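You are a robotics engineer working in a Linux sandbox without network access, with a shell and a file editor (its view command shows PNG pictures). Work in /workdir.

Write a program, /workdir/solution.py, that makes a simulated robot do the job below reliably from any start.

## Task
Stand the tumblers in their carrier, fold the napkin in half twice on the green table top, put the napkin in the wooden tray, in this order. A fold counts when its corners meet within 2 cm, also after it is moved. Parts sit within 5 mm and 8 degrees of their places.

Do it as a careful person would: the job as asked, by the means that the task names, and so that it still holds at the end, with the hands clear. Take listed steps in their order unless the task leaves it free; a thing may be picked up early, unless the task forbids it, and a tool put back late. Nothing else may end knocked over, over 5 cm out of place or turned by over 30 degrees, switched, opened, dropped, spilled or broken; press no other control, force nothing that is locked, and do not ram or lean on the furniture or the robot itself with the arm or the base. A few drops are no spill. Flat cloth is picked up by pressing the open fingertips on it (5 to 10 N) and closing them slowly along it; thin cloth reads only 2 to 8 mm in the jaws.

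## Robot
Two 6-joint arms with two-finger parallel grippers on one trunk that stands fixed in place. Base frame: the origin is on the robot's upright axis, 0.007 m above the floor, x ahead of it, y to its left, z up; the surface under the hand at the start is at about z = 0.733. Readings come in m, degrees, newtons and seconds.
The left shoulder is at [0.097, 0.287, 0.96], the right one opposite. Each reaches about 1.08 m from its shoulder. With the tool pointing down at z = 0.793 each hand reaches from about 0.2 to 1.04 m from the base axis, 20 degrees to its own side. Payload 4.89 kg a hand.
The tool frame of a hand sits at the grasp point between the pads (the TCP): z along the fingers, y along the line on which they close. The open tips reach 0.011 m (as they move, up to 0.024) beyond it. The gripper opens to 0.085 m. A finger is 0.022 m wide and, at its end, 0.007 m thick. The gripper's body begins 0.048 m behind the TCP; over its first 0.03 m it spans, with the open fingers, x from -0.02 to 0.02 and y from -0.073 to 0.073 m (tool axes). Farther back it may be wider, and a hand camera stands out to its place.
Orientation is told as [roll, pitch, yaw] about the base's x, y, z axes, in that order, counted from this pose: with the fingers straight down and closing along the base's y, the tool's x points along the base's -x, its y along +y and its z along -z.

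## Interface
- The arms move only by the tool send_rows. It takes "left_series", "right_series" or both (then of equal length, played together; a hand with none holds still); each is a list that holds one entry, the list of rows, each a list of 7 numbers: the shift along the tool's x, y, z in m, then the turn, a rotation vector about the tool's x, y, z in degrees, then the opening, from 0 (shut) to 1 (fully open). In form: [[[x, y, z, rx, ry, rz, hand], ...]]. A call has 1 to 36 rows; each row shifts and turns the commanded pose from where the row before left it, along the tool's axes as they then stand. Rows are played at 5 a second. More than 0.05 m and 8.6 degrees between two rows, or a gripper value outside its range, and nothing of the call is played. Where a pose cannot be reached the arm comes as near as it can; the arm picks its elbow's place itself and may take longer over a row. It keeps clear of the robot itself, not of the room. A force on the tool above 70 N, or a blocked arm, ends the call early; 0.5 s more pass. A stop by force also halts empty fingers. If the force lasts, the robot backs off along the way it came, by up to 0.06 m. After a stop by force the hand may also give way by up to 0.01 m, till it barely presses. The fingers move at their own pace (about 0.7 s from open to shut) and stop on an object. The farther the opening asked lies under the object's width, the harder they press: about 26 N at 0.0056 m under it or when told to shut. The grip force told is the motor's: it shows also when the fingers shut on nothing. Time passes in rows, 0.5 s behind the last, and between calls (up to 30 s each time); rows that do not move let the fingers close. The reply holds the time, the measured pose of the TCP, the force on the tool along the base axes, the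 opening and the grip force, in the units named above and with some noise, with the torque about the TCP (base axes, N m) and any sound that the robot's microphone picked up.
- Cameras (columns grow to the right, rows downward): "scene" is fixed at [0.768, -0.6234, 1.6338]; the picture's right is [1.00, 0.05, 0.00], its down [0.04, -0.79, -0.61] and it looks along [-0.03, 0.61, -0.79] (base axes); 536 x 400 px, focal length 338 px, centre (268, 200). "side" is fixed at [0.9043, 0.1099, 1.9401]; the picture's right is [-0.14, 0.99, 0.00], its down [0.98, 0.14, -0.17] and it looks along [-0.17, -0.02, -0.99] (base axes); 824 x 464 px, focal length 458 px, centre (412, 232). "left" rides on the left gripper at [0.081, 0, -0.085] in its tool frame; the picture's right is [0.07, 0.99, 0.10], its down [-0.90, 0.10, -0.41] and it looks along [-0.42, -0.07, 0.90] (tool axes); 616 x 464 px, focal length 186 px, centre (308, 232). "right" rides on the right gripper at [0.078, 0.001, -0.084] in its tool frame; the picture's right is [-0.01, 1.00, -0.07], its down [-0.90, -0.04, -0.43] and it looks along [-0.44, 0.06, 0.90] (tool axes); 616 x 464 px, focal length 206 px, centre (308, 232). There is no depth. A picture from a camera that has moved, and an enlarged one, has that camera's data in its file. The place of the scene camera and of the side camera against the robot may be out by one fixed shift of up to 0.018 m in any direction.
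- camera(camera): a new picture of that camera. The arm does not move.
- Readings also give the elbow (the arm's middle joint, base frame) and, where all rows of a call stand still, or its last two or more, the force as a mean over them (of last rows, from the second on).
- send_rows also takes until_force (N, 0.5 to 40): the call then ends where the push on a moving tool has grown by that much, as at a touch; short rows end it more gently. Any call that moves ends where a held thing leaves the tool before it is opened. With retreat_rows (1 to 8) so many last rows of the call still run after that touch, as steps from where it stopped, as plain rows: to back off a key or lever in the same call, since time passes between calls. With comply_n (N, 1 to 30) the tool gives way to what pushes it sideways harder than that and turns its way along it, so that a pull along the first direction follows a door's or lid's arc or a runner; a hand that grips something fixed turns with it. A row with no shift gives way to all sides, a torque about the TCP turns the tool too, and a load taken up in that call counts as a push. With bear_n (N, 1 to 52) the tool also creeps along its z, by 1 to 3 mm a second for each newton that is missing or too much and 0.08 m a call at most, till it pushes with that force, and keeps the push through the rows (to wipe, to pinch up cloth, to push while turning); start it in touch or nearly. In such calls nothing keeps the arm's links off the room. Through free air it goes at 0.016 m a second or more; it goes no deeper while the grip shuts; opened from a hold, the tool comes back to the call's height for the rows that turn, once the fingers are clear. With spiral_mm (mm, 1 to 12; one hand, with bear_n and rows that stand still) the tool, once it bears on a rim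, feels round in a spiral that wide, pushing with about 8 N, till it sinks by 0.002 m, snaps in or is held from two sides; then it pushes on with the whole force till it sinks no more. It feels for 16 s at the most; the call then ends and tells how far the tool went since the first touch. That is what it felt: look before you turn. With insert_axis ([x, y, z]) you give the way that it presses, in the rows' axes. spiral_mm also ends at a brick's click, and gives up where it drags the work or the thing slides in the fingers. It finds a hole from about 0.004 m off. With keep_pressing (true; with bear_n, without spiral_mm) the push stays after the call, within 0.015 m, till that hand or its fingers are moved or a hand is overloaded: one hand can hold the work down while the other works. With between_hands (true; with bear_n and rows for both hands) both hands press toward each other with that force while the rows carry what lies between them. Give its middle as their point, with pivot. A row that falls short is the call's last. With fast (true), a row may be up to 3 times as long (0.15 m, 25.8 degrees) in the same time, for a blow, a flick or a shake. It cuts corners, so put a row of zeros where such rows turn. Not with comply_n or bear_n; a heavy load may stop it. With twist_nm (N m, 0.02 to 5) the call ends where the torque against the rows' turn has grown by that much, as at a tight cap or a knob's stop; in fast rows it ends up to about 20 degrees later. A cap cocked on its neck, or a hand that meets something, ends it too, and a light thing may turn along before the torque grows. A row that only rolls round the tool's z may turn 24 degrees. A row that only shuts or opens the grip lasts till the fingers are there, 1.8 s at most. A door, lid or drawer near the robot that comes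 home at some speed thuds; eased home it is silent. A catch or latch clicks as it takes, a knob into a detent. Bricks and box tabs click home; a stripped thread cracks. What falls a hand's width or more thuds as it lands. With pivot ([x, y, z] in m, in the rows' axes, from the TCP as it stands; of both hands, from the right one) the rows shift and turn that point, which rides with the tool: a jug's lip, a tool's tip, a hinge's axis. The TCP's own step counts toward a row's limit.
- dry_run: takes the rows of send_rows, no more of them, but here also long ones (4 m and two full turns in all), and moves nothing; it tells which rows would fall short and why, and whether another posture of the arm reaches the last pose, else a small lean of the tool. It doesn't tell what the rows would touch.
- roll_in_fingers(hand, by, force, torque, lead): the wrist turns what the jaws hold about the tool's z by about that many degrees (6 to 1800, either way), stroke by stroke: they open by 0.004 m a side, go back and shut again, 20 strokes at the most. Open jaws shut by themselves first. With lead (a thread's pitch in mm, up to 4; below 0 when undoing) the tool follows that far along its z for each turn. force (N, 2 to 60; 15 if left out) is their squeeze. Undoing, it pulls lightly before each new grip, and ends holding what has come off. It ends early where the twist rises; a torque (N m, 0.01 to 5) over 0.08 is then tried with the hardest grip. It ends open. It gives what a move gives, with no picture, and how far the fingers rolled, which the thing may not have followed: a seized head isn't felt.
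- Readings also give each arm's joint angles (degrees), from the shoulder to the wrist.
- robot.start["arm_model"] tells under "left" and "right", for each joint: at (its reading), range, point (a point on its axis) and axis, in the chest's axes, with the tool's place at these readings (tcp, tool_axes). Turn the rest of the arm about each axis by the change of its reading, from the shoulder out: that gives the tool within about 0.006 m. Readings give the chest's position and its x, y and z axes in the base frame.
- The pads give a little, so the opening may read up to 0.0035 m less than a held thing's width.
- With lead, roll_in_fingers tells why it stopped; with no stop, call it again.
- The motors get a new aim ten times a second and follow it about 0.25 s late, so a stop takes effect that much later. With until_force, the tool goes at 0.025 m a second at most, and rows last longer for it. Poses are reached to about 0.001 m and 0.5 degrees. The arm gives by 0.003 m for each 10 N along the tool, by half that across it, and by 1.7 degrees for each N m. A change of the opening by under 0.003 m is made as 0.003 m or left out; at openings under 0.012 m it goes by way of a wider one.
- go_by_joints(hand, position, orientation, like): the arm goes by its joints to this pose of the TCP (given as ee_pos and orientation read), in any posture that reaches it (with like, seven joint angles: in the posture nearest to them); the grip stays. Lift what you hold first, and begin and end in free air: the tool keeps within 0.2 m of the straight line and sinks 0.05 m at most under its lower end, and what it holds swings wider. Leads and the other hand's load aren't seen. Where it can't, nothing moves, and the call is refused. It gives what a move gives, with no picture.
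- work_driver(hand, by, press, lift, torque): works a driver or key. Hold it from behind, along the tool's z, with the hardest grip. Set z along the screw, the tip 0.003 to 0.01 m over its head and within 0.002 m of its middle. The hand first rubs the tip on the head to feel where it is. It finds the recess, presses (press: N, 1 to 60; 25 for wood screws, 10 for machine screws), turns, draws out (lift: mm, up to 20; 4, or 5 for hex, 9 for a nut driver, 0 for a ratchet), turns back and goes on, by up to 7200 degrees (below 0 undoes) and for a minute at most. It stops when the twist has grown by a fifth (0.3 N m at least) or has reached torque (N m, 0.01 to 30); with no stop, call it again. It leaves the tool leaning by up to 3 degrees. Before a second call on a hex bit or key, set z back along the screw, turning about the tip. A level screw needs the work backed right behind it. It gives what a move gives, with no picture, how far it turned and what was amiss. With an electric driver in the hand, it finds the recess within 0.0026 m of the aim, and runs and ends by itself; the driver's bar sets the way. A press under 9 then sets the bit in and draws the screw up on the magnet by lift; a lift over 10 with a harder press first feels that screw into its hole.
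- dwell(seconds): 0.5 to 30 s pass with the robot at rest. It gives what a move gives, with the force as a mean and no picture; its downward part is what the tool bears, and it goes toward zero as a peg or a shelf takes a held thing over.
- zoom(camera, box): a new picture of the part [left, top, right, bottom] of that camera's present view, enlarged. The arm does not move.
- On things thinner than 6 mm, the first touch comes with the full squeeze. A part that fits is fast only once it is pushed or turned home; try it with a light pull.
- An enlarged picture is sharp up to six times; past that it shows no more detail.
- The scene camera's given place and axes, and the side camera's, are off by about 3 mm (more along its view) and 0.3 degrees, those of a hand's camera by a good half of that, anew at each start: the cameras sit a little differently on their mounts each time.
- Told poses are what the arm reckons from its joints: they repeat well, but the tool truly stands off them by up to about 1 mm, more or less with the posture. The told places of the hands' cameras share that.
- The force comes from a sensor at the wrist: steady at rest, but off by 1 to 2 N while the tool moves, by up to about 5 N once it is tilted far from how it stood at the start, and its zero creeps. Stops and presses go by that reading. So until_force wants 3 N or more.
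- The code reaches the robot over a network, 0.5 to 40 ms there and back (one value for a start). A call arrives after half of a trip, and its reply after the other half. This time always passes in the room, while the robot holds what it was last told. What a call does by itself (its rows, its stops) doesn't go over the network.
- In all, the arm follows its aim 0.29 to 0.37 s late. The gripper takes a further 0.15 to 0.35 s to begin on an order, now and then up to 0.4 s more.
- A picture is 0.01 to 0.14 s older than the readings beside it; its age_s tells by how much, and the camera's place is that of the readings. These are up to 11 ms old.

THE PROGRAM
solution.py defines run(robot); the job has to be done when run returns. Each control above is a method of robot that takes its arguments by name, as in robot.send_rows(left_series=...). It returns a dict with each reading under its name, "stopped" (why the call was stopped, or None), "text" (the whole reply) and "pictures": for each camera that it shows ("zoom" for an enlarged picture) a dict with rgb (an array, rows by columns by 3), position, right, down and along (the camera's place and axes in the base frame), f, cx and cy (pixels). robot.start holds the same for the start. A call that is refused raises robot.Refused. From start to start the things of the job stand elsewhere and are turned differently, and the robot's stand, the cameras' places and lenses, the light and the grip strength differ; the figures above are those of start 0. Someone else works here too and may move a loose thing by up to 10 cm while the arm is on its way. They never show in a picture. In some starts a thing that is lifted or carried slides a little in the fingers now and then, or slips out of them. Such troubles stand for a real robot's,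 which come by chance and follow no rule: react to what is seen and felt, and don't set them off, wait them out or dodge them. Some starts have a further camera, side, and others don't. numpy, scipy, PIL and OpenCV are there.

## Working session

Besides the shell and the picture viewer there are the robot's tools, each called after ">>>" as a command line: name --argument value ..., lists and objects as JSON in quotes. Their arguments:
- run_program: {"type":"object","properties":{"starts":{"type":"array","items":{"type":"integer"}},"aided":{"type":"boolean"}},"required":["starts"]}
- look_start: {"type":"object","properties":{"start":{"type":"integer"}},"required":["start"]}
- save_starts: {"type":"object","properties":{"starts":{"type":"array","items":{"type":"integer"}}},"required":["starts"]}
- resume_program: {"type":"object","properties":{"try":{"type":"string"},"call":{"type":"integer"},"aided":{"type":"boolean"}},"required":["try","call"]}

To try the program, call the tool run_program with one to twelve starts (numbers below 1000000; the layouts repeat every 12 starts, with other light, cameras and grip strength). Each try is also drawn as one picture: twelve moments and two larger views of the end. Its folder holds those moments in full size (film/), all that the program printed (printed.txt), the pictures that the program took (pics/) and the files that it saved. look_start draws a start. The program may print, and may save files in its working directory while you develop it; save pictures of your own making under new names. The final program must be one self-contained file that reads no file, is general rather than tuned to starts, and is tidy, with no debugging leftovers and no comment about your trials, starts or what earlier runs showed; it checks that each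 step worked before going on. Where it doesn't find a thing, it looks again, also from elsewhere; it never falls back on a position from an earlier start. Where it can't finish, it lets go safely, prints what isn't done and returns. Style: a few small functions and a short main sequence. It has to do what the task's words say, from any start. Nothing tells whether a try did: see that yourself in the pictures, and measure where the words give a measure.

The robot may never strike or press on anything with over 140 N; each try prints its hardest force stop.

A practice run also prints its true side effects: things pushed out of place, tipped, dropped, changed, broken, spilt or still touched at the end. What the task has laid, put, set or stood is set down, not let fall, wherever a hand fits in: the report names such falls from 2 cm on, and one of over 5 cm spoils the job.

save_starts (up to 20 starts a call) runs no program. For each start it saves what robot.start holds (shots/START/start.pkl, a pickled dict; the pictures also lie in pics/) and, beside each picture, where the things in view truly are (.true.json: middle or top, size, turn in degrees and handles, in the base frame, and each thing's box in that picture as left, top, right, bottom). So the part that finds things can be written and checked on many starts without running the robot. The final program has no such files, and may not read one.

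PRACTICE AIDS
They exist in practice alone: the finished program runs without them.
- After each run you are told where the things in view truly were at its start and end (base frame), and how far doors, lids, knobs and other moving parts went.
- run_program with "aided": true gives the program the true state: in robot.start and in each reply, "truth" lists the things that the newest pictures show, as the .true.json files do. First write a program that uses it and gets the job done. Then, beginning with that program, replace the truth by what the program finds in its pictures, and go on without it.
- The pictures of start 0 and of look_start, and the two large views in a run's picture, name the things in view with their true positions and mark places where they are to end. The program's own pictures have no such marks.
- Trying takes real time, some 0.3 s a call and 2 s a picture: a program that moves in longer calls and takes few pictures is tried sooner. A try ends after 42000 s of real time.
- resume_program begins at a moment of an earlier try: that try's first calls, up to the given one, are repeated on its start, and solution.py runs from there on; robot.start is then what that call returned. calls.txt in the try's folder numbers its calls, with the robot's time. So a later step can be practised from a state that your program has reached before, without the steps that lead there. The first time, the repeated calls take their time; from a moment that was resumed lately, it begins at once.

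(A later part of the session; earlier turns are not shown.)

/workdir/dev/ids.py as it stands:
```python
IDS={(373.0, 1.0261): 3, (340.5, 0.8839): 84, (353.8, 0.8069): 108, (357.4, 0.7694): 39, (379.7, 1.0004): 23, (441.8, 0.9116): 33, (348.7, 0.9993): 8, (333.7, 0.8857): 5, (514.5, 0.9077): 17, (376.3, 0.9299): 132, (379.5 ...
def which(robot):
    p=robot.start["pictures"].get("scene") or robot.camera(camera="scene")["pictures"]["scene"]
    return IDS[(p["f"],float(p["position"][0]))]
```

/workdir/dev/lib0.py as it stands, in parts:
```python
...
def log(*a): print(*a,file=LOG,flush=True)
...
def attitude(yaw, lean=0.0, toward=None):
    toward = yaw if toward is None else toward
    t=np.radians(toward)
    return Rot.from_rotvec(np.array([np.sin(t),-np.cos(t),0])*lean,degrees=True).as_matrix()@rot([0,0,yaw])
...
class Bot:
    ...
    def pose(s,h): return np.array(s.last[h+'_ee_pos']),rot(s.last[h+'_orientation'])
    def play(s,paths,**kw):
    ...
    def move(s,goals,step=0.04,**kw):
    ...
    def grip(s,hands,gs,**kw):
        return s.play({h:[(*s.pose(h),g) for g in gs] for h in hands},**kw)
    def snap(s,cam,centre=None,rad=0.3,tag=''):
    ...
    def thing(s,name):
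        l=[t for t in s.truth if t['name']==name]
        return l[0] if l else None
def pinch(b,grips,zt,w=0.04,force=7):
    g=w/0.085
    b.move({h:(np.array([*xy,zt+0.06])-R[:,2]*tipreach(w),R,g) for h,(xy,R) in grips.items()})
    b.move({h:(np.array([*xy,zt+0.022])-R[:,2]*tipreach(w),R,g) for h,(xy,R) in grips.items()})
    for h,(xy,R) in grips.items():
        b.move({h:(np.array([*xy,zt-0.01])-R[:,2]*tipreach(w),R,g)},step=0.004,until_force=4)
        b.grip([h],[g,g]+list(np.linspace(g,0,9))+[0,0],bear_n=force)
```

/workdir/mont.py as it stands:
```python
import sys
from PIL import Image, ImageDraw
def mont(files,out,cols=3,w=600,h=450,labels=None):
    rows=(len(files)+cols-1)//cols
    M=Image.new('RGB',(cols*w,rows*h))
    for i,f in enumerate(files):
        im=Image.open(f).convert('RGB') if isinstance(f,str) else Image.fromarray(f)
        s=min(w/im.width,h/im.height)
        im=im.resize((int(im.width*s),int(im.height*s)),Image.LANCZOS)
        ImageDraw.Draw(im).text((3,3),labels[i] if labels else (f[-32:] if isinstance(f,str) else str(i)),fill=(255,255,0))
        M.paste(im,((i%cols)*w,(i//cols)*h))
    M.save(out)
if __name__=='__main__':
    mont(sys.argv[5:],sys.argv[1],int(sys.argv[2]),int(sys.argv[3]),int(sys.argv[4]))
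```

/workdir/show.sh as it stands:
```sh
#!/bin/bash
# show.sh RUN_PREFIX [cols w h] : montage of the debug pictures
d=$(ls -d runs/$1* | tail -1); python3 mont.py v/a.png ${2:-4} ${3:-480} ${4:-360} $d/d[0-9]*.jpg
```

View /workdir/v/a.png

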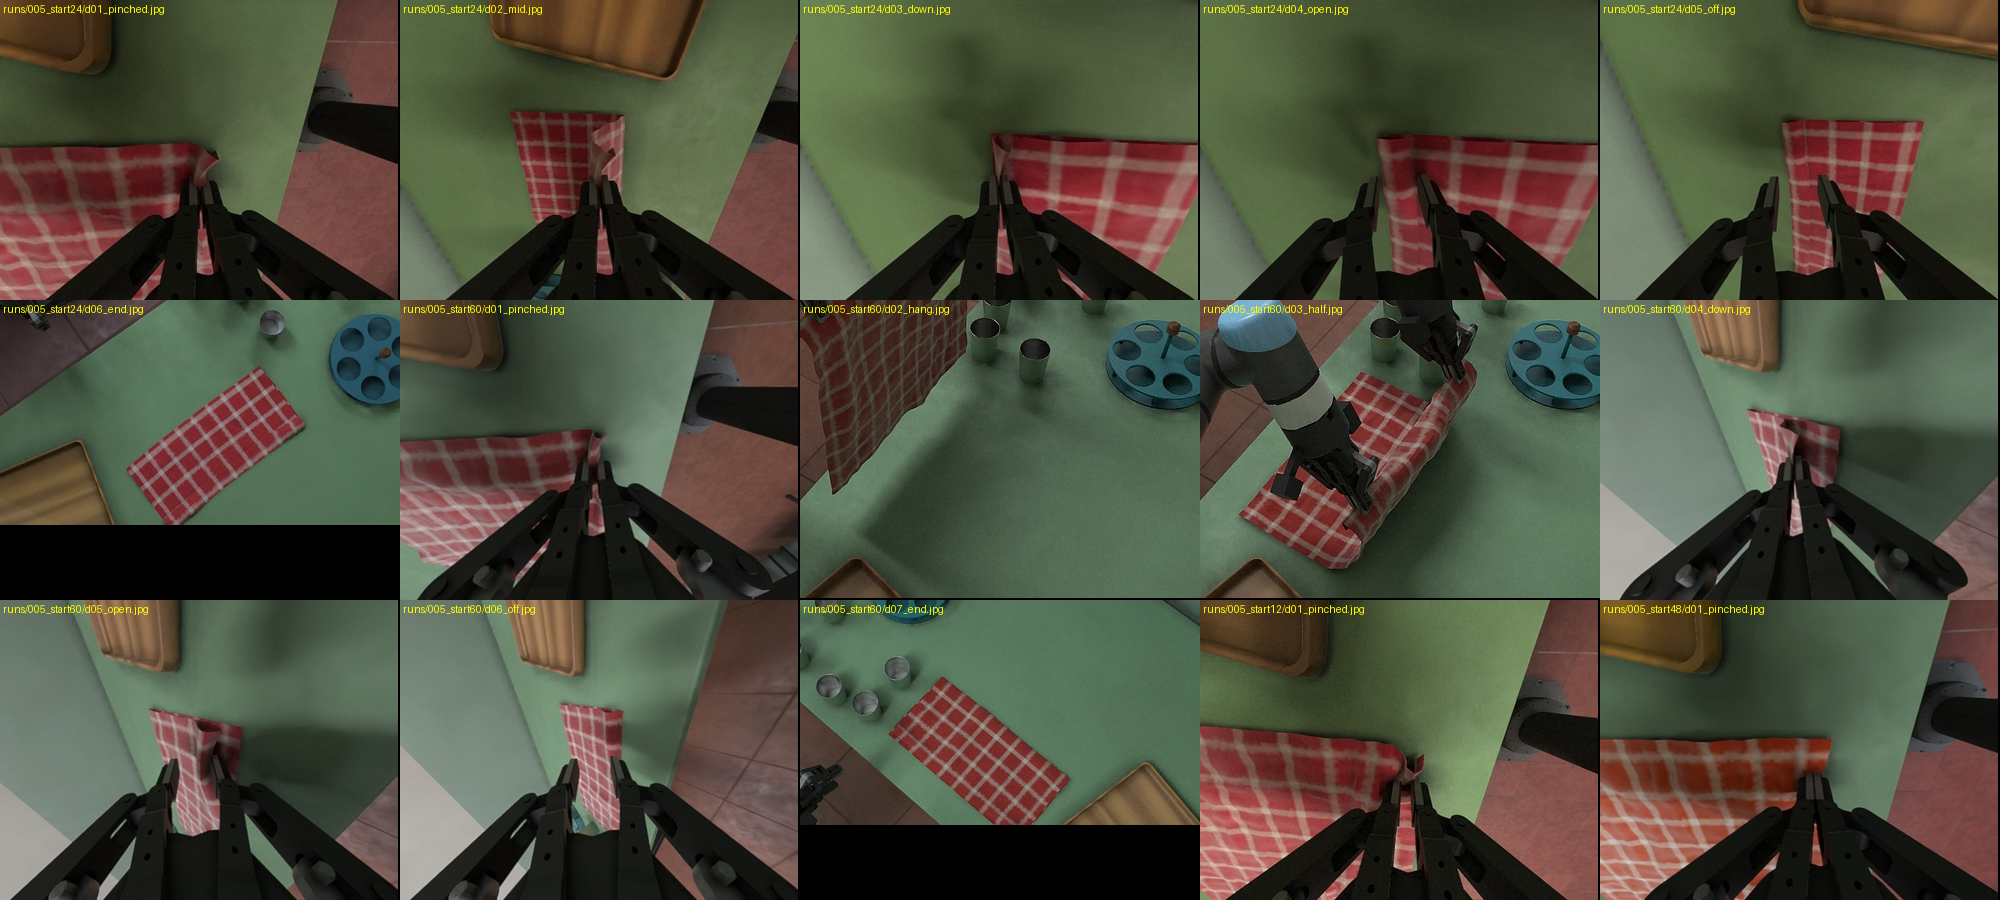

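```bash
cd /workdir
cat > dev/e3.py <<'E'
def unit(a): return np.array([np.cos(np.radians(a)),np.sin(np.radians(a))])
def ang(v): return np.degrees(np.arctan2(v[1],v[0]))
class Hold:
    # hands: {h:(lateral offset, yaw rel. to inward dir, splay)}
    def __init__(s,b,zt,hands): s.b=b; s.zt=zt; s.hands=hands
    def poses(s,xy,z,a,lean,g=0):
        out={}
        for h,(off,yaw,splay) in s.hands.items():
            R=attitude(a+yaw,splay,a-90*np.sign(off))
            R=Rot.from_rotvec(np.array([*unit(a-90),0])*lean,degrees=True).as_matrix()@R
            out[h]=(np.array([*(xy+unit(a+90)*off),s.zt+z])-R[:,2]*0.024,R,g)
        return out
    def take(s,edge,a,d,out=0.006,force=7):
        w=d+out; xy=edge+unit(a)*(d-w/2)
        s.b.move(s.poses(xy,0.13,a,0,w/0.085))
        P=s.poses(xy,0,a,0)
        pinch(s.b,{h:((p+R[:,2]*0.024)[:2],R) for h,(p,R,g) in P.items()},s.zt,w=w,force=force)
        s.q=np.array([*xy,0,a,0.])
    def go(s,pts,step=0.02):
        paths={h:[] for h in s.hands}
        for q in pts:
            q=np.array(q,float); n=int(max(np.linalg.norm((q-s.q)[:3])/step,np.linalg.norm((q-s.q)[3:])/6))+1
            for r in np.linspace(s.q,q,n+1)[1:]:
                for h,P in s.poses(r[:2],*r[2:]).items(): paths[h].append(P)
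            s.q=q
        s.b.play(paths)
    def release(s,g=0.4):
        b=s.b
        b.grip(list(s.hands),[g])
        q=s.q; back=np.array([*(-unit(q[3])*np.sin(np.radians(q[4]))),np.cos(np.radians(q[4]))])
        b.move({h:(b.pose(h)[0]+back*0.07,b.pose(h)[1],None) for h in s.hands},step=0.015)
def home(b,zt,hands):
    b.move({h:(b.pose(h)[0]+[0,0,0.08],b.pose(h)[1],None) for h in hands})
    for h in hands[::-1]: b.move({h:(np.array([0.5,0.35 if h=='left' else -0.3,zt+0.2]),attitude(0),None)})
def corners(b): return np.array(b.thing('napkin')['own_corners'])[:,:2]
def sfold(b,H,foot,a,L,d,low,mid,shots):
    u=unit(a); q=H.q
    H.go([(*(q[:2]+unit(q[3])*0.10),0.25,q[3],10),(*(q[:2]+unit(q[3])*0.08),0.36,q[3],20),(*foot,0.37,a,30)],step=0.025)
    if shots: b.snap('scene',mid,tag='hang')
    H.go([(*foot,L-d,a,30),(*(foot+u*0.2),L/2-d,a,30)])
    b.snap('scene',mid,tag='half')
    c=corners(b)[low].mean(0)+u*(d-0.007); p0=H.q[:2]
    H.go([(*(p0+(c-p0)*np.sin(t)),0.02+(L/2-d-0.02)*np.cos(t)**1.3,a,30+20*np.sin(t)) for t in np.linspace(0,np.pi/2,9)[1:]])
    if shots: b.snap('right',tag='down')
    H.release()
def main(robot):
    k=which(robot)//12
    f2=k%3; tr=(k//3)%3
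    log('variant',f2,tr)
    b=Bot(robot); b.truth=robot.start['truth']
    zt=b.thing('green table top')['top'][2]; tray=b.thing('tea tray')
    C=corners(b); L=0.355
    mid=[0.75,-0.05,zt+0.1]
    a=ang(C[3]-C[0]+C[2]-C[1])
    H=Hold(b,zt,{'left':(0.136,-90,0),'right':(-0.136,90,0)})
    e=C[:2].mean(0)
    H.take(e,a,0.042)
    sfold(b,H,e,a,L,0.04,[2,3],mid,False); home(b,zt,['left','right'])
    b.snap('side',mid,tag='fold1'); C=corners(b)
    e=C[1:3].mean(0)+unit(a)*0.088
    hands=[{'right':(0,-90,0)},{'right':(0.025,-90,0)},{'left':(-0.06,-90,10),'right':(0.06,-90,35)}][f2]
    H=Hold(b,zt,hands)
    H.take(e,a+90,0.045)
    sfold(b,H,e+unit(a+90)*0.05,a+90,L,0.042,[0,3],mid,True); home(b,zt,list(hands))
    b.snap('side',mid,tag='fold2'); C=corners(b)
    c=C.mean(0)+unit(a)*0.088+unit(a+90)*0.088
    inward=a+[90,-90,0][tr]; yaw=[-90,90,90][tr]
    if tr==2: inward=a+180; yaw=-90
    H=Hold(b,zt,{'right':(0,yaw,0)})
    H.take(c-unit(inward)*0.088,inward,0.048,out=0.01)
    b.snap('right',tag='pinched')
    at=tray['yaw']+90*round((inward-tray['yaw'])/90); u=unit(at); T=np.array(tray['top'][:2]); q=H.q
    lean=[40,25,10][tr]
    H.go([(*(q[:2]+unit(q[3])*0.05),0.13,q[3],0),(*(q[:2]+unit(q[3])*0.05),0.19,q[3],0),(*(T+u*0.11),0.19,at,0)])
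    b.snap('scene',[*T,zt+0.1],tag='hang')
    H.go([(*(T+u*0.11),0.15,at,0),(*(T+u*0.07),0.10,at,lean/2),(*(T+u*0.0),0.05,at,lean),(*(T-u*0.05),0.028,at,lean)])
    H.release(); home(b,zt,['right'])
    b.snap('side',[*T,zt],rad=0.22,tag='end')
def run(robot):
    try: main(robot)
    except Exception as e:
        import traceback; log(traceback.format_exc()); print('ERR',e)
E
cat dev/lib0.py dev/ids.py dev/e3.py > solution.py
```

```text
(no output)
```

>>> run_program --starts '[0,24,36,48,72,84]' --aided true

```text
start 0: the program ran to its end; ended at 115 s after 47 calls; force stops 0; side effects: none; picture: runs/006_start0/film.png
truly, at the start (base frame, m): tumbler carrier middle [0.947, 0.45, 0.79], turned -45.0 degrees; steel tea tumbler middle [0.661, 0.309, 0.767], turned -81.0 degrees; steel tea tumbler middle [0.639, 0.391, 0.767], turned -85.0 degrees; steel tea tumbler middle [0.693, 0.63, 0.767], turned -56.0 degrees; steel tea tumbler middle [0.759, 0.311, 0.767], turned -90.0 degrees; steel tea tumbler middle [0.645, 0.513, 0.767], turned -174.0 degrees; steel tea tumbler middle [0.777, 0.533, 0.767], turned -83.0 degrees; napkin middle [0.823, 0.071, 0.734], its own corners [[0.645, 0.248, 0.733], [0.644, -0.105, 0.733], [1.001, -0.106, 0.733], [1.002, 0.247, 0.733]], 100% lying open; green table top top [0.938, 0.091, 0.733], turned -90.0 degrees; tea tray top [0.808, -0.298, 0.738], turned -103.0 degrees; wooden tray middle [0.808, -0.298, 0.744], turned -103.0 degrees
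truly, at the end (base frame, m): tumbler carrier middle [0.947, 0.45, 0.79], turned -45.0 degrees; steel tea tumbler middle [0.661, 0.309, 0.767], turned -81.0 degrees; steel tea tumbler middle [0.639, 0.391, 0.767], turned -85.0 degrees; steel tea tumbler middle [0.693, 0.63, 0.767], turned -56.0 degrees; steel tea tumbler middle [0.759, 0.311, 0.767], turned -90.0 degrees; steel tea tumbler middle [0.645, 0.513, 0.767], turned -174.0 degrees; steel tea tumbler middle [0.777, 0.533, 0.767], turned -83.0 degrees; napkin middle [0.791, -0.227, 0.75], its own corners [[0.77, -0.276, 0.741], [0.802, -0.055, 0.735], [0.763, -0.048, 0.733], [0.745, -0.299, 0.738]], 34% lying open; green table top top [0.938, 0.091, 0.733], turned -90.0 degrees; tea tray top [0.808, -0.298, 0.738], turned -103.0 degrees; wooden tray middle [0.808, -0.298, 0.744], turned -103.0 degrees

start 24: the program ran to its end; ended at 82 s after 27 calls; force stops 0; side effects: tea napkin is still touched; picture: runs/006_start24/film.png
truly, at the start (base frame, m): tumbler carrier middle [0.947, 0.45, 0.79], turned -45.0 degrees; steel tea tumbler middle [0.661, 0.309, 0.767], turned -81.0 degrees; steel tea tumbler middle [0.639, 0.391, 0.767], turned -85.0 degrees; steel tea tumbler middle [0.693, 0.63, 0.767], turned -56.0 degrees; steel tea tumbler middle [0.759, 0.311, 0.767], turned -90.0 degrees; steel tea tumbler middle [0.645, 0.513, 0.767], turned -174.0 degrees; steel tea tumbler middle [0.777, 0.533, 0.767], turned -83.0 degrees; napkin middle [0.823, 0.071, 0.734], its own corners [[0.645, 0.248, 0.733], [0.644, -0.105, 0.733], [1.001, -0.106, 0.733], [1.002, 0.247, 0.733]], 100% lying open; green table top top [0.938, 0.091, 0.733], turned -90.0 degrees; tea tray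 top [0.808, -0.298, 0.738], turned -103.0 degrees; wooden tray middle [0.808, -0.298, 0.744], turned -103.0 degrees
truly, at the end (base frame, m): tumbler carrier middle [0.947, 0.45, 0.79], turned -45.0 degrees; steel tea tumbler middle [0.661, 0.309, 0.767], turned -81.0 degrees; steel tea tumbler middle [0.639, 0.391, 0.767], turned -85.0 degrees; steel tea tumbler middle [0.693, 0.63, 0.767], turned -56.0 degrees; steel tea tumbler middle [0.759, 0.311, 0.767], turned -90.0 degrees; steel tea tumbler middle [0.645, 0.513, 0.767], turned -174.0 degrees; steel tea tumbler middle [0.777, 0.533, 0.767], turned -83.0 degrees; napkin middle [0.725, 0.064, 0.737], its own corners [[0.678, 0.228, 0.735], [0.701, -0.069, 0.748], [0.682, -0.112, 0.733], [0.679, 0.238, 0.733]], 43% lying open; green table top top [0.938, 0.091, 0.733], turned -90.0 degrees; tea tray top [0.808, -0.298, 0.738], turned -103.0 degrees; wooden tray middle [0.808, -0.298, 0.744], turned -103.0 degrees
ERR row 1 steps farther than a row can; nothing moved

start 36: the program ran to its end; ended at 95 s after 41 calls; force stops 0; side effects: none; picture: runs/006_start36/film.png
truly, at the start (base frame, m): tumbler carrier middle [0.947, 0.45, 0.79], turned -45.0 degrees; steel tea tumbler middle [0.661, 0.309, 0.767], turned -81.0 degrees; steel tea tumbler middle [0.639, 0.391, 0.767], turned -85.0 degrees; steel tea tumbler middle [0.693, 0.63, 0.767], turned -56.0 degrees; steel tea tumbler middle [0.759, 0.311, 0.767], turned -90.0 degrees; steel tea tumbler middle [0.645, 0.513, 0.767], turned -174.0 degrees; steel tea tumbler middle [0.777, 0.533, 0.767], turned -83.0 degrees; napkin middle [0.823, 0.071, 0.734], its own corners [[0.645, 0.248, 0.733], [0.644, -0.105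, 0.733], [1.001, -0.106, 0.733], [1.002, 0.247, 0.733]], 100% lying open; green table top top [0.938, 0.091, 0.733], turned -90.0 degrees; tea tray top [0.808, -0.298, 0.738], turned -103.0 degrees; wooden tray middle [0.808, -0.298, 0.744], turned -103.0 degrees
truly, at the end (base frame, m): tumbler carrier middle [0.947, 0.45, 0.79], turned -45.0 degrees; steel tea tumbler middle [0.661, 0.309, 0.767], turned -81.0 degrees; steel tea tumbler middle [0.639, 0.391, 0.767], turned -85.0 degrees; steel tea tumbler middle [0.693, 0.63, 0.767], turned -56.0 degrees; steel tea tumbler middle [0.759, 0.311, 0.767], turned -90.0 degrees; steel tea tumbler middle [0.645, 0.513, 0.767], turned -174.0 degrees; steel tea tumbler middle [0.777, 0.533, 0.767], turned -83.0 degrees; napkin middle [0.725, 0.054, 0.742], its own corners [[0.738, 0.014, 0.733], [0.641, 0.035, 0.738], [0.704, 0.067, 0.742], [0.704, 0.005, 0.733]], 28% lying open; green table top top [0.938, 0.091, 0.733], turned -90.0 degrees; tea tray top [0.808, -0.298, 0.738], turned -103.0 degrees
ERR row 1 steps farther than a row can; nothing moved

start 48: the program ran to its end; ended at 107 s after 47 calls; force stops 0; side effects: none; picture: runs/006_start48/film.png
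truly, at the start (base frame, m): tumbler carrier middle [0.947, 0.45, 0.79], turned -45.0 degrees; steel tea tumbler middle [0.661, 0.309, 0.767], turned -81.0 degrees; steel tea tumbler middle [0.639, 0.391, 0.767], turned -85.0 degrees; steel tea tumbler middle [0.693, 0.631, 0.767], turned -56.0 degrees; steel tea tumbler middle [0.759, 0.311, 0.767], turned -90.0 degrees; steel tea tumbler middle [0.645, 0.514, 0.767], turned -174.0 degrees; steel tea tumbler middle [0.777, 0.533, 0.767], turned -83.0 degrees; napkin middle [0.823, 0.071, 0.734], its own corners [[0.645, 0.248, 0.733], [0.644, -0.104, 0.733], [1.001, -0.105, 0.733], [1.002, 0.247, 0.733]], 100% lying open; green table top top [0.938, 0.091, 0.733], turned -90.0 degrees; tea tray top [0.808, -0.297, 0.738], turned -103.0 degrees; wooden tray middle [0.808, -0.297, 0.744], turned -103.0 degrees
truly, at the end (base frame, m): tumbler carrier middle [0.947, 0.45, 0.79], turned -45.0 degrees; steel tea tumbler middle [0.661, 0.309, 0.767], turned -81.0 degrees; steel tea tumbler middle [0.639, 0.391, 0.767], turned -85.0 degrees; steel tea tumbler middle [0.693, 0.631, 0.767], turned -56.0 degrees; steel tea tumbler middle [0.759, 0.311, 0.767], turned -90.0 degrees; steel tea tumbler middle [0.645, 0.514, 0.767], turned -174.0 degrees; steel tea tumbler middle [0.777, 0.533, 0.767], turned -83.0 degrees; napkin middle [0.798, -0.296, 0.75], its own corners [[0.719, -0.331, 0.738], [0.676, -0.345, 0.739], [0.676, -0.345, 0.738], [0.761, -0.394, 0.738]], 26% lying open; green table top top [0.938, 0.091, 0.733], turned -90.0 degrees; tea tray top [0.808, -0.297, 0.738], turned -103.0 degrees; wooden tray middle [0.808, -0.297, 0.744], turned -103.0 degrees

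start 72: the program ran to its end; ended at 103 s after 42 calls; force stops 0; side effects: none; picture: runs/006_start72/film.png
truly, at the start (base frame, m): tumbler carrier middle [0.947, 0.45, 0.79], turned -45.0 degrees; steel tea tumbler middle [0.661, 0.309, 0.767], turned -81.0 degrees; steel tea tumbler middle [0.639, 0.391, 0.767], turned -85.0 degrees; steel tea tumbler middle [0.693, 0.63, 0.767], turned -56.0 degrees; steel tea tumbler middle [0.759, 0.311, 0.767], turned -90.0 degrees; steel tea tumbler middle [0.645, 0.513, 0.767], turned -174.0 degrees; steel tea tumbler middle [0.777, 0.533, 0.767], turned -83.0 degrees; napkin middle [0.823, 0.071, 0.734], its own corners [[0.645, 0.248, 0.733], [0.644, -0.105, 0.733], [1.001, -0.106, 0.733], [1.002, 0.247, 0.733]], 100% lying open; green table top top [0.938, 0.091, 0.733], turned -90.0 degrees; tea tray top [0.808, -0.298, 0.738], turned -103.0 degrees
truly, at the end (base frame, m): tumbler carrier middle [0.947, 0.45, 0.79], turned -45.0 degrees; steel tea tumbler middle [0.661, 0.309, 0.767], turned -81.0 degrees; steel tea tumbler middle [0.639, 0.391, 0.767], turned -85.0 degrees; steel tea tumbler middle [0.693, 0.63, 0.767], turned -56.0 degrees; steel tea tumbler middle [0.759, 0.311, 0.767], turned -90.0 degrees; steel tea tumbler middle [0.645, 0.513, 0.767], turned -174.0 degrees; steel tea tumbler middle [0.777, 0.533, 0.767], turned -83.0 degrees; napkin middle [0.683, 0.04, 0.739], its own corners [[0.628, -0.057, 0.733], [0.565, -0.013, 0.732], [0.563, -0.009, 0.727], [0.648, -0.071, 0.734]], 29% lying open; green table top top [0.938, 0.091, 0.733], turned -90.0 degrees; tea tray top [0.808, -0.298, 0.738], turned -103.0 degrees; wooden tray middle [0.808, -0.298, 0.744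], turned -103.0 degrees
ERR row 1 steps farther than a row can; nothing moved

start 84: the program ran to its end; ended at 109 s after 47 calls; force stops 0; side effects: none; picture: runs/006_start84/film.png
truly, at the start (base frame, m): tumbler carrier middle [0.947, 0.45, 0.79], turned -45.0 degrees; steel tea tumbler middle [0.661, 0.309, 0.767], turned -81.0 degrees; steel tea tumbler middle [0.639, 0.391, 0.767], turned -85.0 degrees; steel tea tumbler middle [0.693, 0.631, 0.767], turned -56.0 degrees; steel tea tumbler middle [0.759, 0.311, 0.767], turned -90.0 degrees; steel tea tumbler middle [0.645, 0.514, 0.767], turned -174.0 degrees; steel tea tumbler middle [0.777, 0.533, 0.767], turned -83.0 degrees; napkin middle [0.823, 0.071, 0.734], its own corners [[0.645, 0.248, 0.733], [0.644, -0.104, 0.733], [1.001, -0.105, 0.733], [1.002, 0.247, 0.733]], 100% lying open; green table top top [0.938, 0.091, 0.733], turned -90.0 degrees; tea tray top [0.808, -0.297, 0.738], turned -103.0 degrees
truly, at the end (base frame, m): tumbler carrier middle [0.947, 0.45, 0.79], turned -45.0 degrees; steel tea tumbler middle [0.661, 0.309, 0.767], turned -81.0 degrees; steel tea tumbler middle [0.639, 0.391, 0.767], turned -85.0 degrees; steel tea tumbler middle [0.693, 0.631, 0.767], turned -56.0 degrees; steel tea tumbler middle [0.759, 0.311, 0.767], turned -90.0 degrees; steel tea tumbler middle [0.645, 0.514, 0.767], turned -174.0 degrees; steel tea tumbler middle [0.777, 0.533, 0.767], turned -83.0 degrees; napkin middle [0.692, 0.048, 0.746], its own corners [[0.726, 0.009, 0.733], [0.633, 0.017, 0.74], [0.615, 0.011, 0.733], [0.676, -0.014, 0.733]], 20% lying open; green table top top [0.938, 0.091, 0.733], turned -90.0 degrees; tea tray top [0.808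, -0.297, 0.738], turned -103.0 degrees; wooden tray middle [0.808, -0.297, 0.744], turned -103.0 degrees
```

```bash
cd /workdir; cat > summ.py <<'E'
import sys,glob,re,numpy as np
for d in sorted(glob.glob('runs/%s*'%sys.argv[1]),key=lambda s:int(re.findall(r'\d+',s)[-1])):
    out=[d[5:]];T=0
    for l in open(d+'/log.txt'):
        if l.startswith('variant'): out.append(l.strip())
        m=re.search(r'real ([\d.]+)',l)
        if m: T+=float(m[1])
        if 'bear' in l: out.append('w'+','.join(re.findall(r'\], ([\d.]+)\)',l)))
        if l.startswith('t ') and 'changed by as much' not in l and not l.strip().endswith('None []'): out.append('!!'+l.split()[1]+l.split(') ',1)[-1].split(') ')[-1][:110].strip())
        if l.startswith('SNAP'):
            tag=l.split()[2]; C=np.array(eval(l[l.index('[['):l.index(']]')+2]))*1000
            if tag=='fold1': out.append('fold1 %s %s'%((C[0]-C[3]).round(),(C[1]-C[2]).round()))
            if tag in('fold2','end'): out.append('\n     %s max %.0f %s top %s'%(tag,np.linalg.norm(C[:,None]-C[None],axis=2).max(),(C-C.mean(0)).round().astype(int).tolist(),l.split()[-2]))
    print(*out,'real %.0f'%T)
E
python3 summ.py $(ls runs | tail -1 | cut -c1-3)
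```

```text
006_start0 variant 0 0 w0.004 w0.0048 fold1 [-22.  -4.   3.] [-21.   8.   3.] w0.0068 
     fold2 max 97 [[26, -5, -4], [-38, 4, 7], [12, 49, 1], [2, -47, -3]] top 0.794 w0.0024 
     end max 252 [[0, -106, 4], [32, 114, -2], [-7, 122, -4], [-25, -130, 1]] top 0.784 real 372
006_start24 variant 2 0 w0.002 w0.0059 fold1 [ -1. -10.   2.] [23.  5.  1.] !!52.4None ['left hand out of reach, approached as far as the arm can: row 13 (row 13: joint 3 at its end (1 is at t !!53.3None ['left hand out of reach, approached as far as the arm can: row 1 (row 1: joint 3 at its end (1 is at the !!54.2None ['left hand out of reach, approached as far as the arm can: row 1 (row 1: joint 3 at its end (1 is at the !!56.2None ['left hand out of reach, approached as far as the arm can: row 7 (row 7: joint 3 at its end (1 is at the w0.0 w0.0076 !!81.9None ['left hand out of reach, approached as far as the arm can: row 1 (row 1: joint 3 at its end (1 is at the real 233
006_start36 variant 0 1 w0.002 w0.0056 fold1 [11. -5.  2.] [0. 7. 2.] w0.0056 
     fold2 max 99 [[41, -16, -4], [-56, 5, 2], [7, 37, 6], [7, -25, -4]] top 0.769 !!84.8None ['right hand out of reach, approached as far as the arm can: row 15 (row 15: joint 3 at its end (1 is at !!85.6None ['right hand out of reach, approached as far as the arm can: row 1 (row 1: joint 3 at its end (1 is at th !!86.5None ['right hand out of reach, approached as far as the arm can: row 1 (row 1: joint 3 at its end (1 is at th !!89.0None ['right hand out of reach, approached as far as the arm can: row 9 (row 9: joint 3 at its end (1 is at th w0.0 !!94.9None ['right hand out of reach, approached as far as the arm can: row 1 (row 1: joint 3 at its end (1 is at th real 268
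006_start48 variant 1 1 w0.002 w0.0069 fold1 [13. -2.  3.] [5. 3. 5.] w0.0056 
     fold2 max 121 [[32, -12, 6], [-48, 16, -5], [-48, 19, -6], [64, -23, 6]] top 0.769 w0.0026 
     end max 98 [[11, 23, 0], [-32, 9, 1], [-32, 9, 0], [53, -40, 0]] top 0.787 real 341
006_start72 variant 0 2 w0.002 w0.0072 fold1 [ 8. -6.  8.] [8. 2. 4.] w0.0067 
     fold2 max 115 [[28, -20, -1], [-50, 26, 4], [-28, 27, -1], [50, -33, -1]] top 0.763 w0.0075 !!102.7stopped in row 5 (right hand): the held thing left the tool; the commanded pose is now the measured one ['stop real 313
006_start84 variant 1 2 w0.002 w0.002 fold1 [-1.  1.  2.] [36. -6.  3.] w0.0027 
     fold2 max 111 [[64, 3, -2], [-30, 11, 5], [-48, 5, -2], [14, -20, -2]] top 0.791 !!77.9None ['right hand out of reach, approached as far as the arm can: row 13 (row 13: joint 3 at its end (1 is at w0.0 
     end max 111 [[64, 3, -2], [-30, 11, 5], [-48, 5, -2], [14, -20, -2]] top 0.791 real 257
```

```bash
cd /workdir; python3 mont.py v/a.png 5 400 300 runs/006_start{0,36,48,84}/d0[1-5]*.jpg
```

```text
(no output)
```

View /workdir/v/a.png

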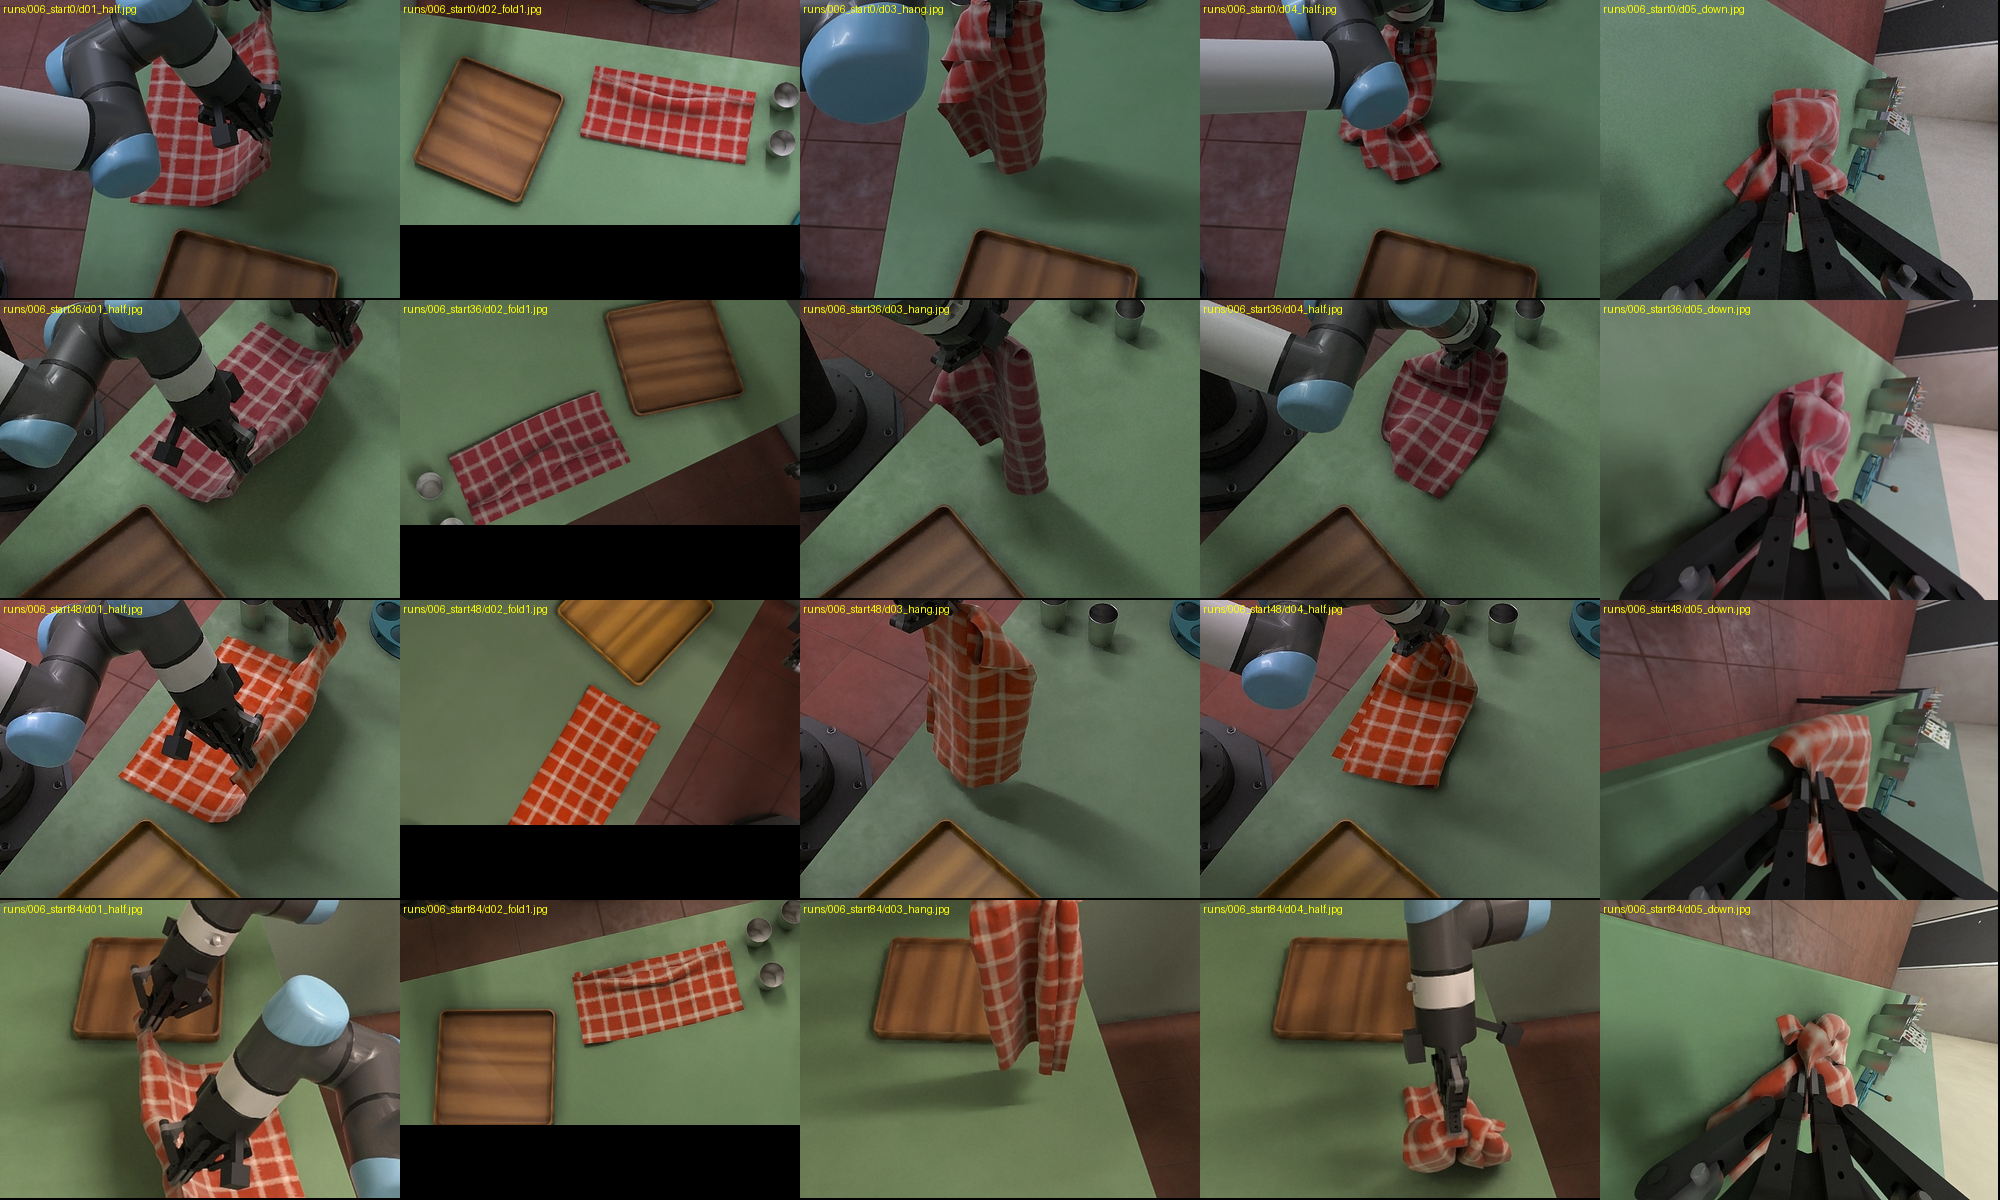

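```bash
cd /workdir
python3 - <<'E'
s=open('dev/e3.py').read()
head=s[:s.index('def sfold')]
head=head.replace("""    def take(s,edge""","""    def pinch(s,xy,a,w,force):
        b=s.b; g=w/0.085
        b.move(s.poses(xy,0.13,a,0,g)); b.move(s.poses(xy,0.005,a,0,g),step=0.025)
        b.grip(list(s.hands),[g,g]+list(np.linspace(g,0.15,int(w/0.009)))+[0],bear_n=force)
        s.q=np.array([*xy,0,a,0.])
    def take(s,edge""")
open('dev/lib1.py','w').write(head+s[s.index('def run'):])
E
cat > dev/e4.py <<'E'
def main(robot):
    k=which(robot)//12
    w,force=[(0.045,7),(0.045,12),(0.065,7),(0.065,12),(0.045,4),(0.08,7)][k%6]
    log('variant',w,force)
    b=Bot(robot); b.truth=robot.start['truth']
    zt=b.thing('green table top')['top'][2]; tray=b.thing('tea tray')
    C=corners(b); L=0.355
    mid=[0.75,0.0,zt+0.05]
    a=ang(C[3]-C[0]+C[2]-C[1])
    H=Hold(b,zt,{'left':(0.158,-90,0),'right':(-0.158,90,0)})
    c=C.mean(0); u=unit(a)
    H.pinch(c,a,0.045,7)
    H.go([(*c,0.19,a,15)])
    b.snap('scene',mid,tag='hang')
    H.go([(*(c-u*0.17),0.03,a,40),(*(c-u*0.19),0.012,a,40)],step=0.015)
    H.release(0.3); home(b,zt,['left','right'])
    b.snap('side',mid,tag='fold1'); C=corners(b)
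    c=C.mean(0)-u*0.088
    H=Hold(b,zt,{'left':(-0.068,-90,0),'right':(0.068,-90,30)})
    a+=90; u=unit(a)
    H.pinch(c,a,w,force)
    H.go([(*c,0.19,a,0),(*(c+u*0.1),0.19,a,0)])
    b.snap('scene',mid,tag='hang')
    c=c+u*0.1
    H.go([(*(c-u*0.17),0.03,a,0),(*(c-u*0.19),0.008,a,0)],step=0.015)
    b.grip(list(H.hands),[0.3])
    b.move({h:(b.pose(h)[0]+[*(-u*0.04),0.01],b.pose(h)[1],None) for h in H.hands},step=0.01)
    home(b,zt,['left','right'])
    b.snap('side',mid,tag='fold2'); C=corners(b)
    inward=a-45; c=C.mean(0)-unit(inward)*(0.245-0.04)
    H=Hold(b,zt,{'right':(0,-90,0)})
    H.pinch(c,inward,0.045,force)
    T=np.array(tray['top'][:2]); at=tray['yaw']+45; at+=90*round((100-at)/90); u=unit(at)
    p0=c; p3=T-u*0.085; p1=c-unit(inward)*0.05; p2=p3+u*0.25
    pts=[]
    for t in np.linspace(0,1,16)[1:]:
        p=(1-t)**3*p0+3*t*(1-t)**2*p1+3*t*t*(1-t)*p2+t**3*p3
        pts.append((*p,min(0.04,t*0.3),inward+(at-inward)*min(1,t*1.3),0))
    H.go(pts+[(*(p3-u*0.005),0.018,at,10)],step=0.015)
    H.release(0.3); home(b,zt,['right'])
    b.snap('side',[*T,zt],rad=0.25,tag='end')
E
cat dev/lib0.py dev/ids.py dev/lib1.py dev/e4.py > solution.py
```

```text
(no output)
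```

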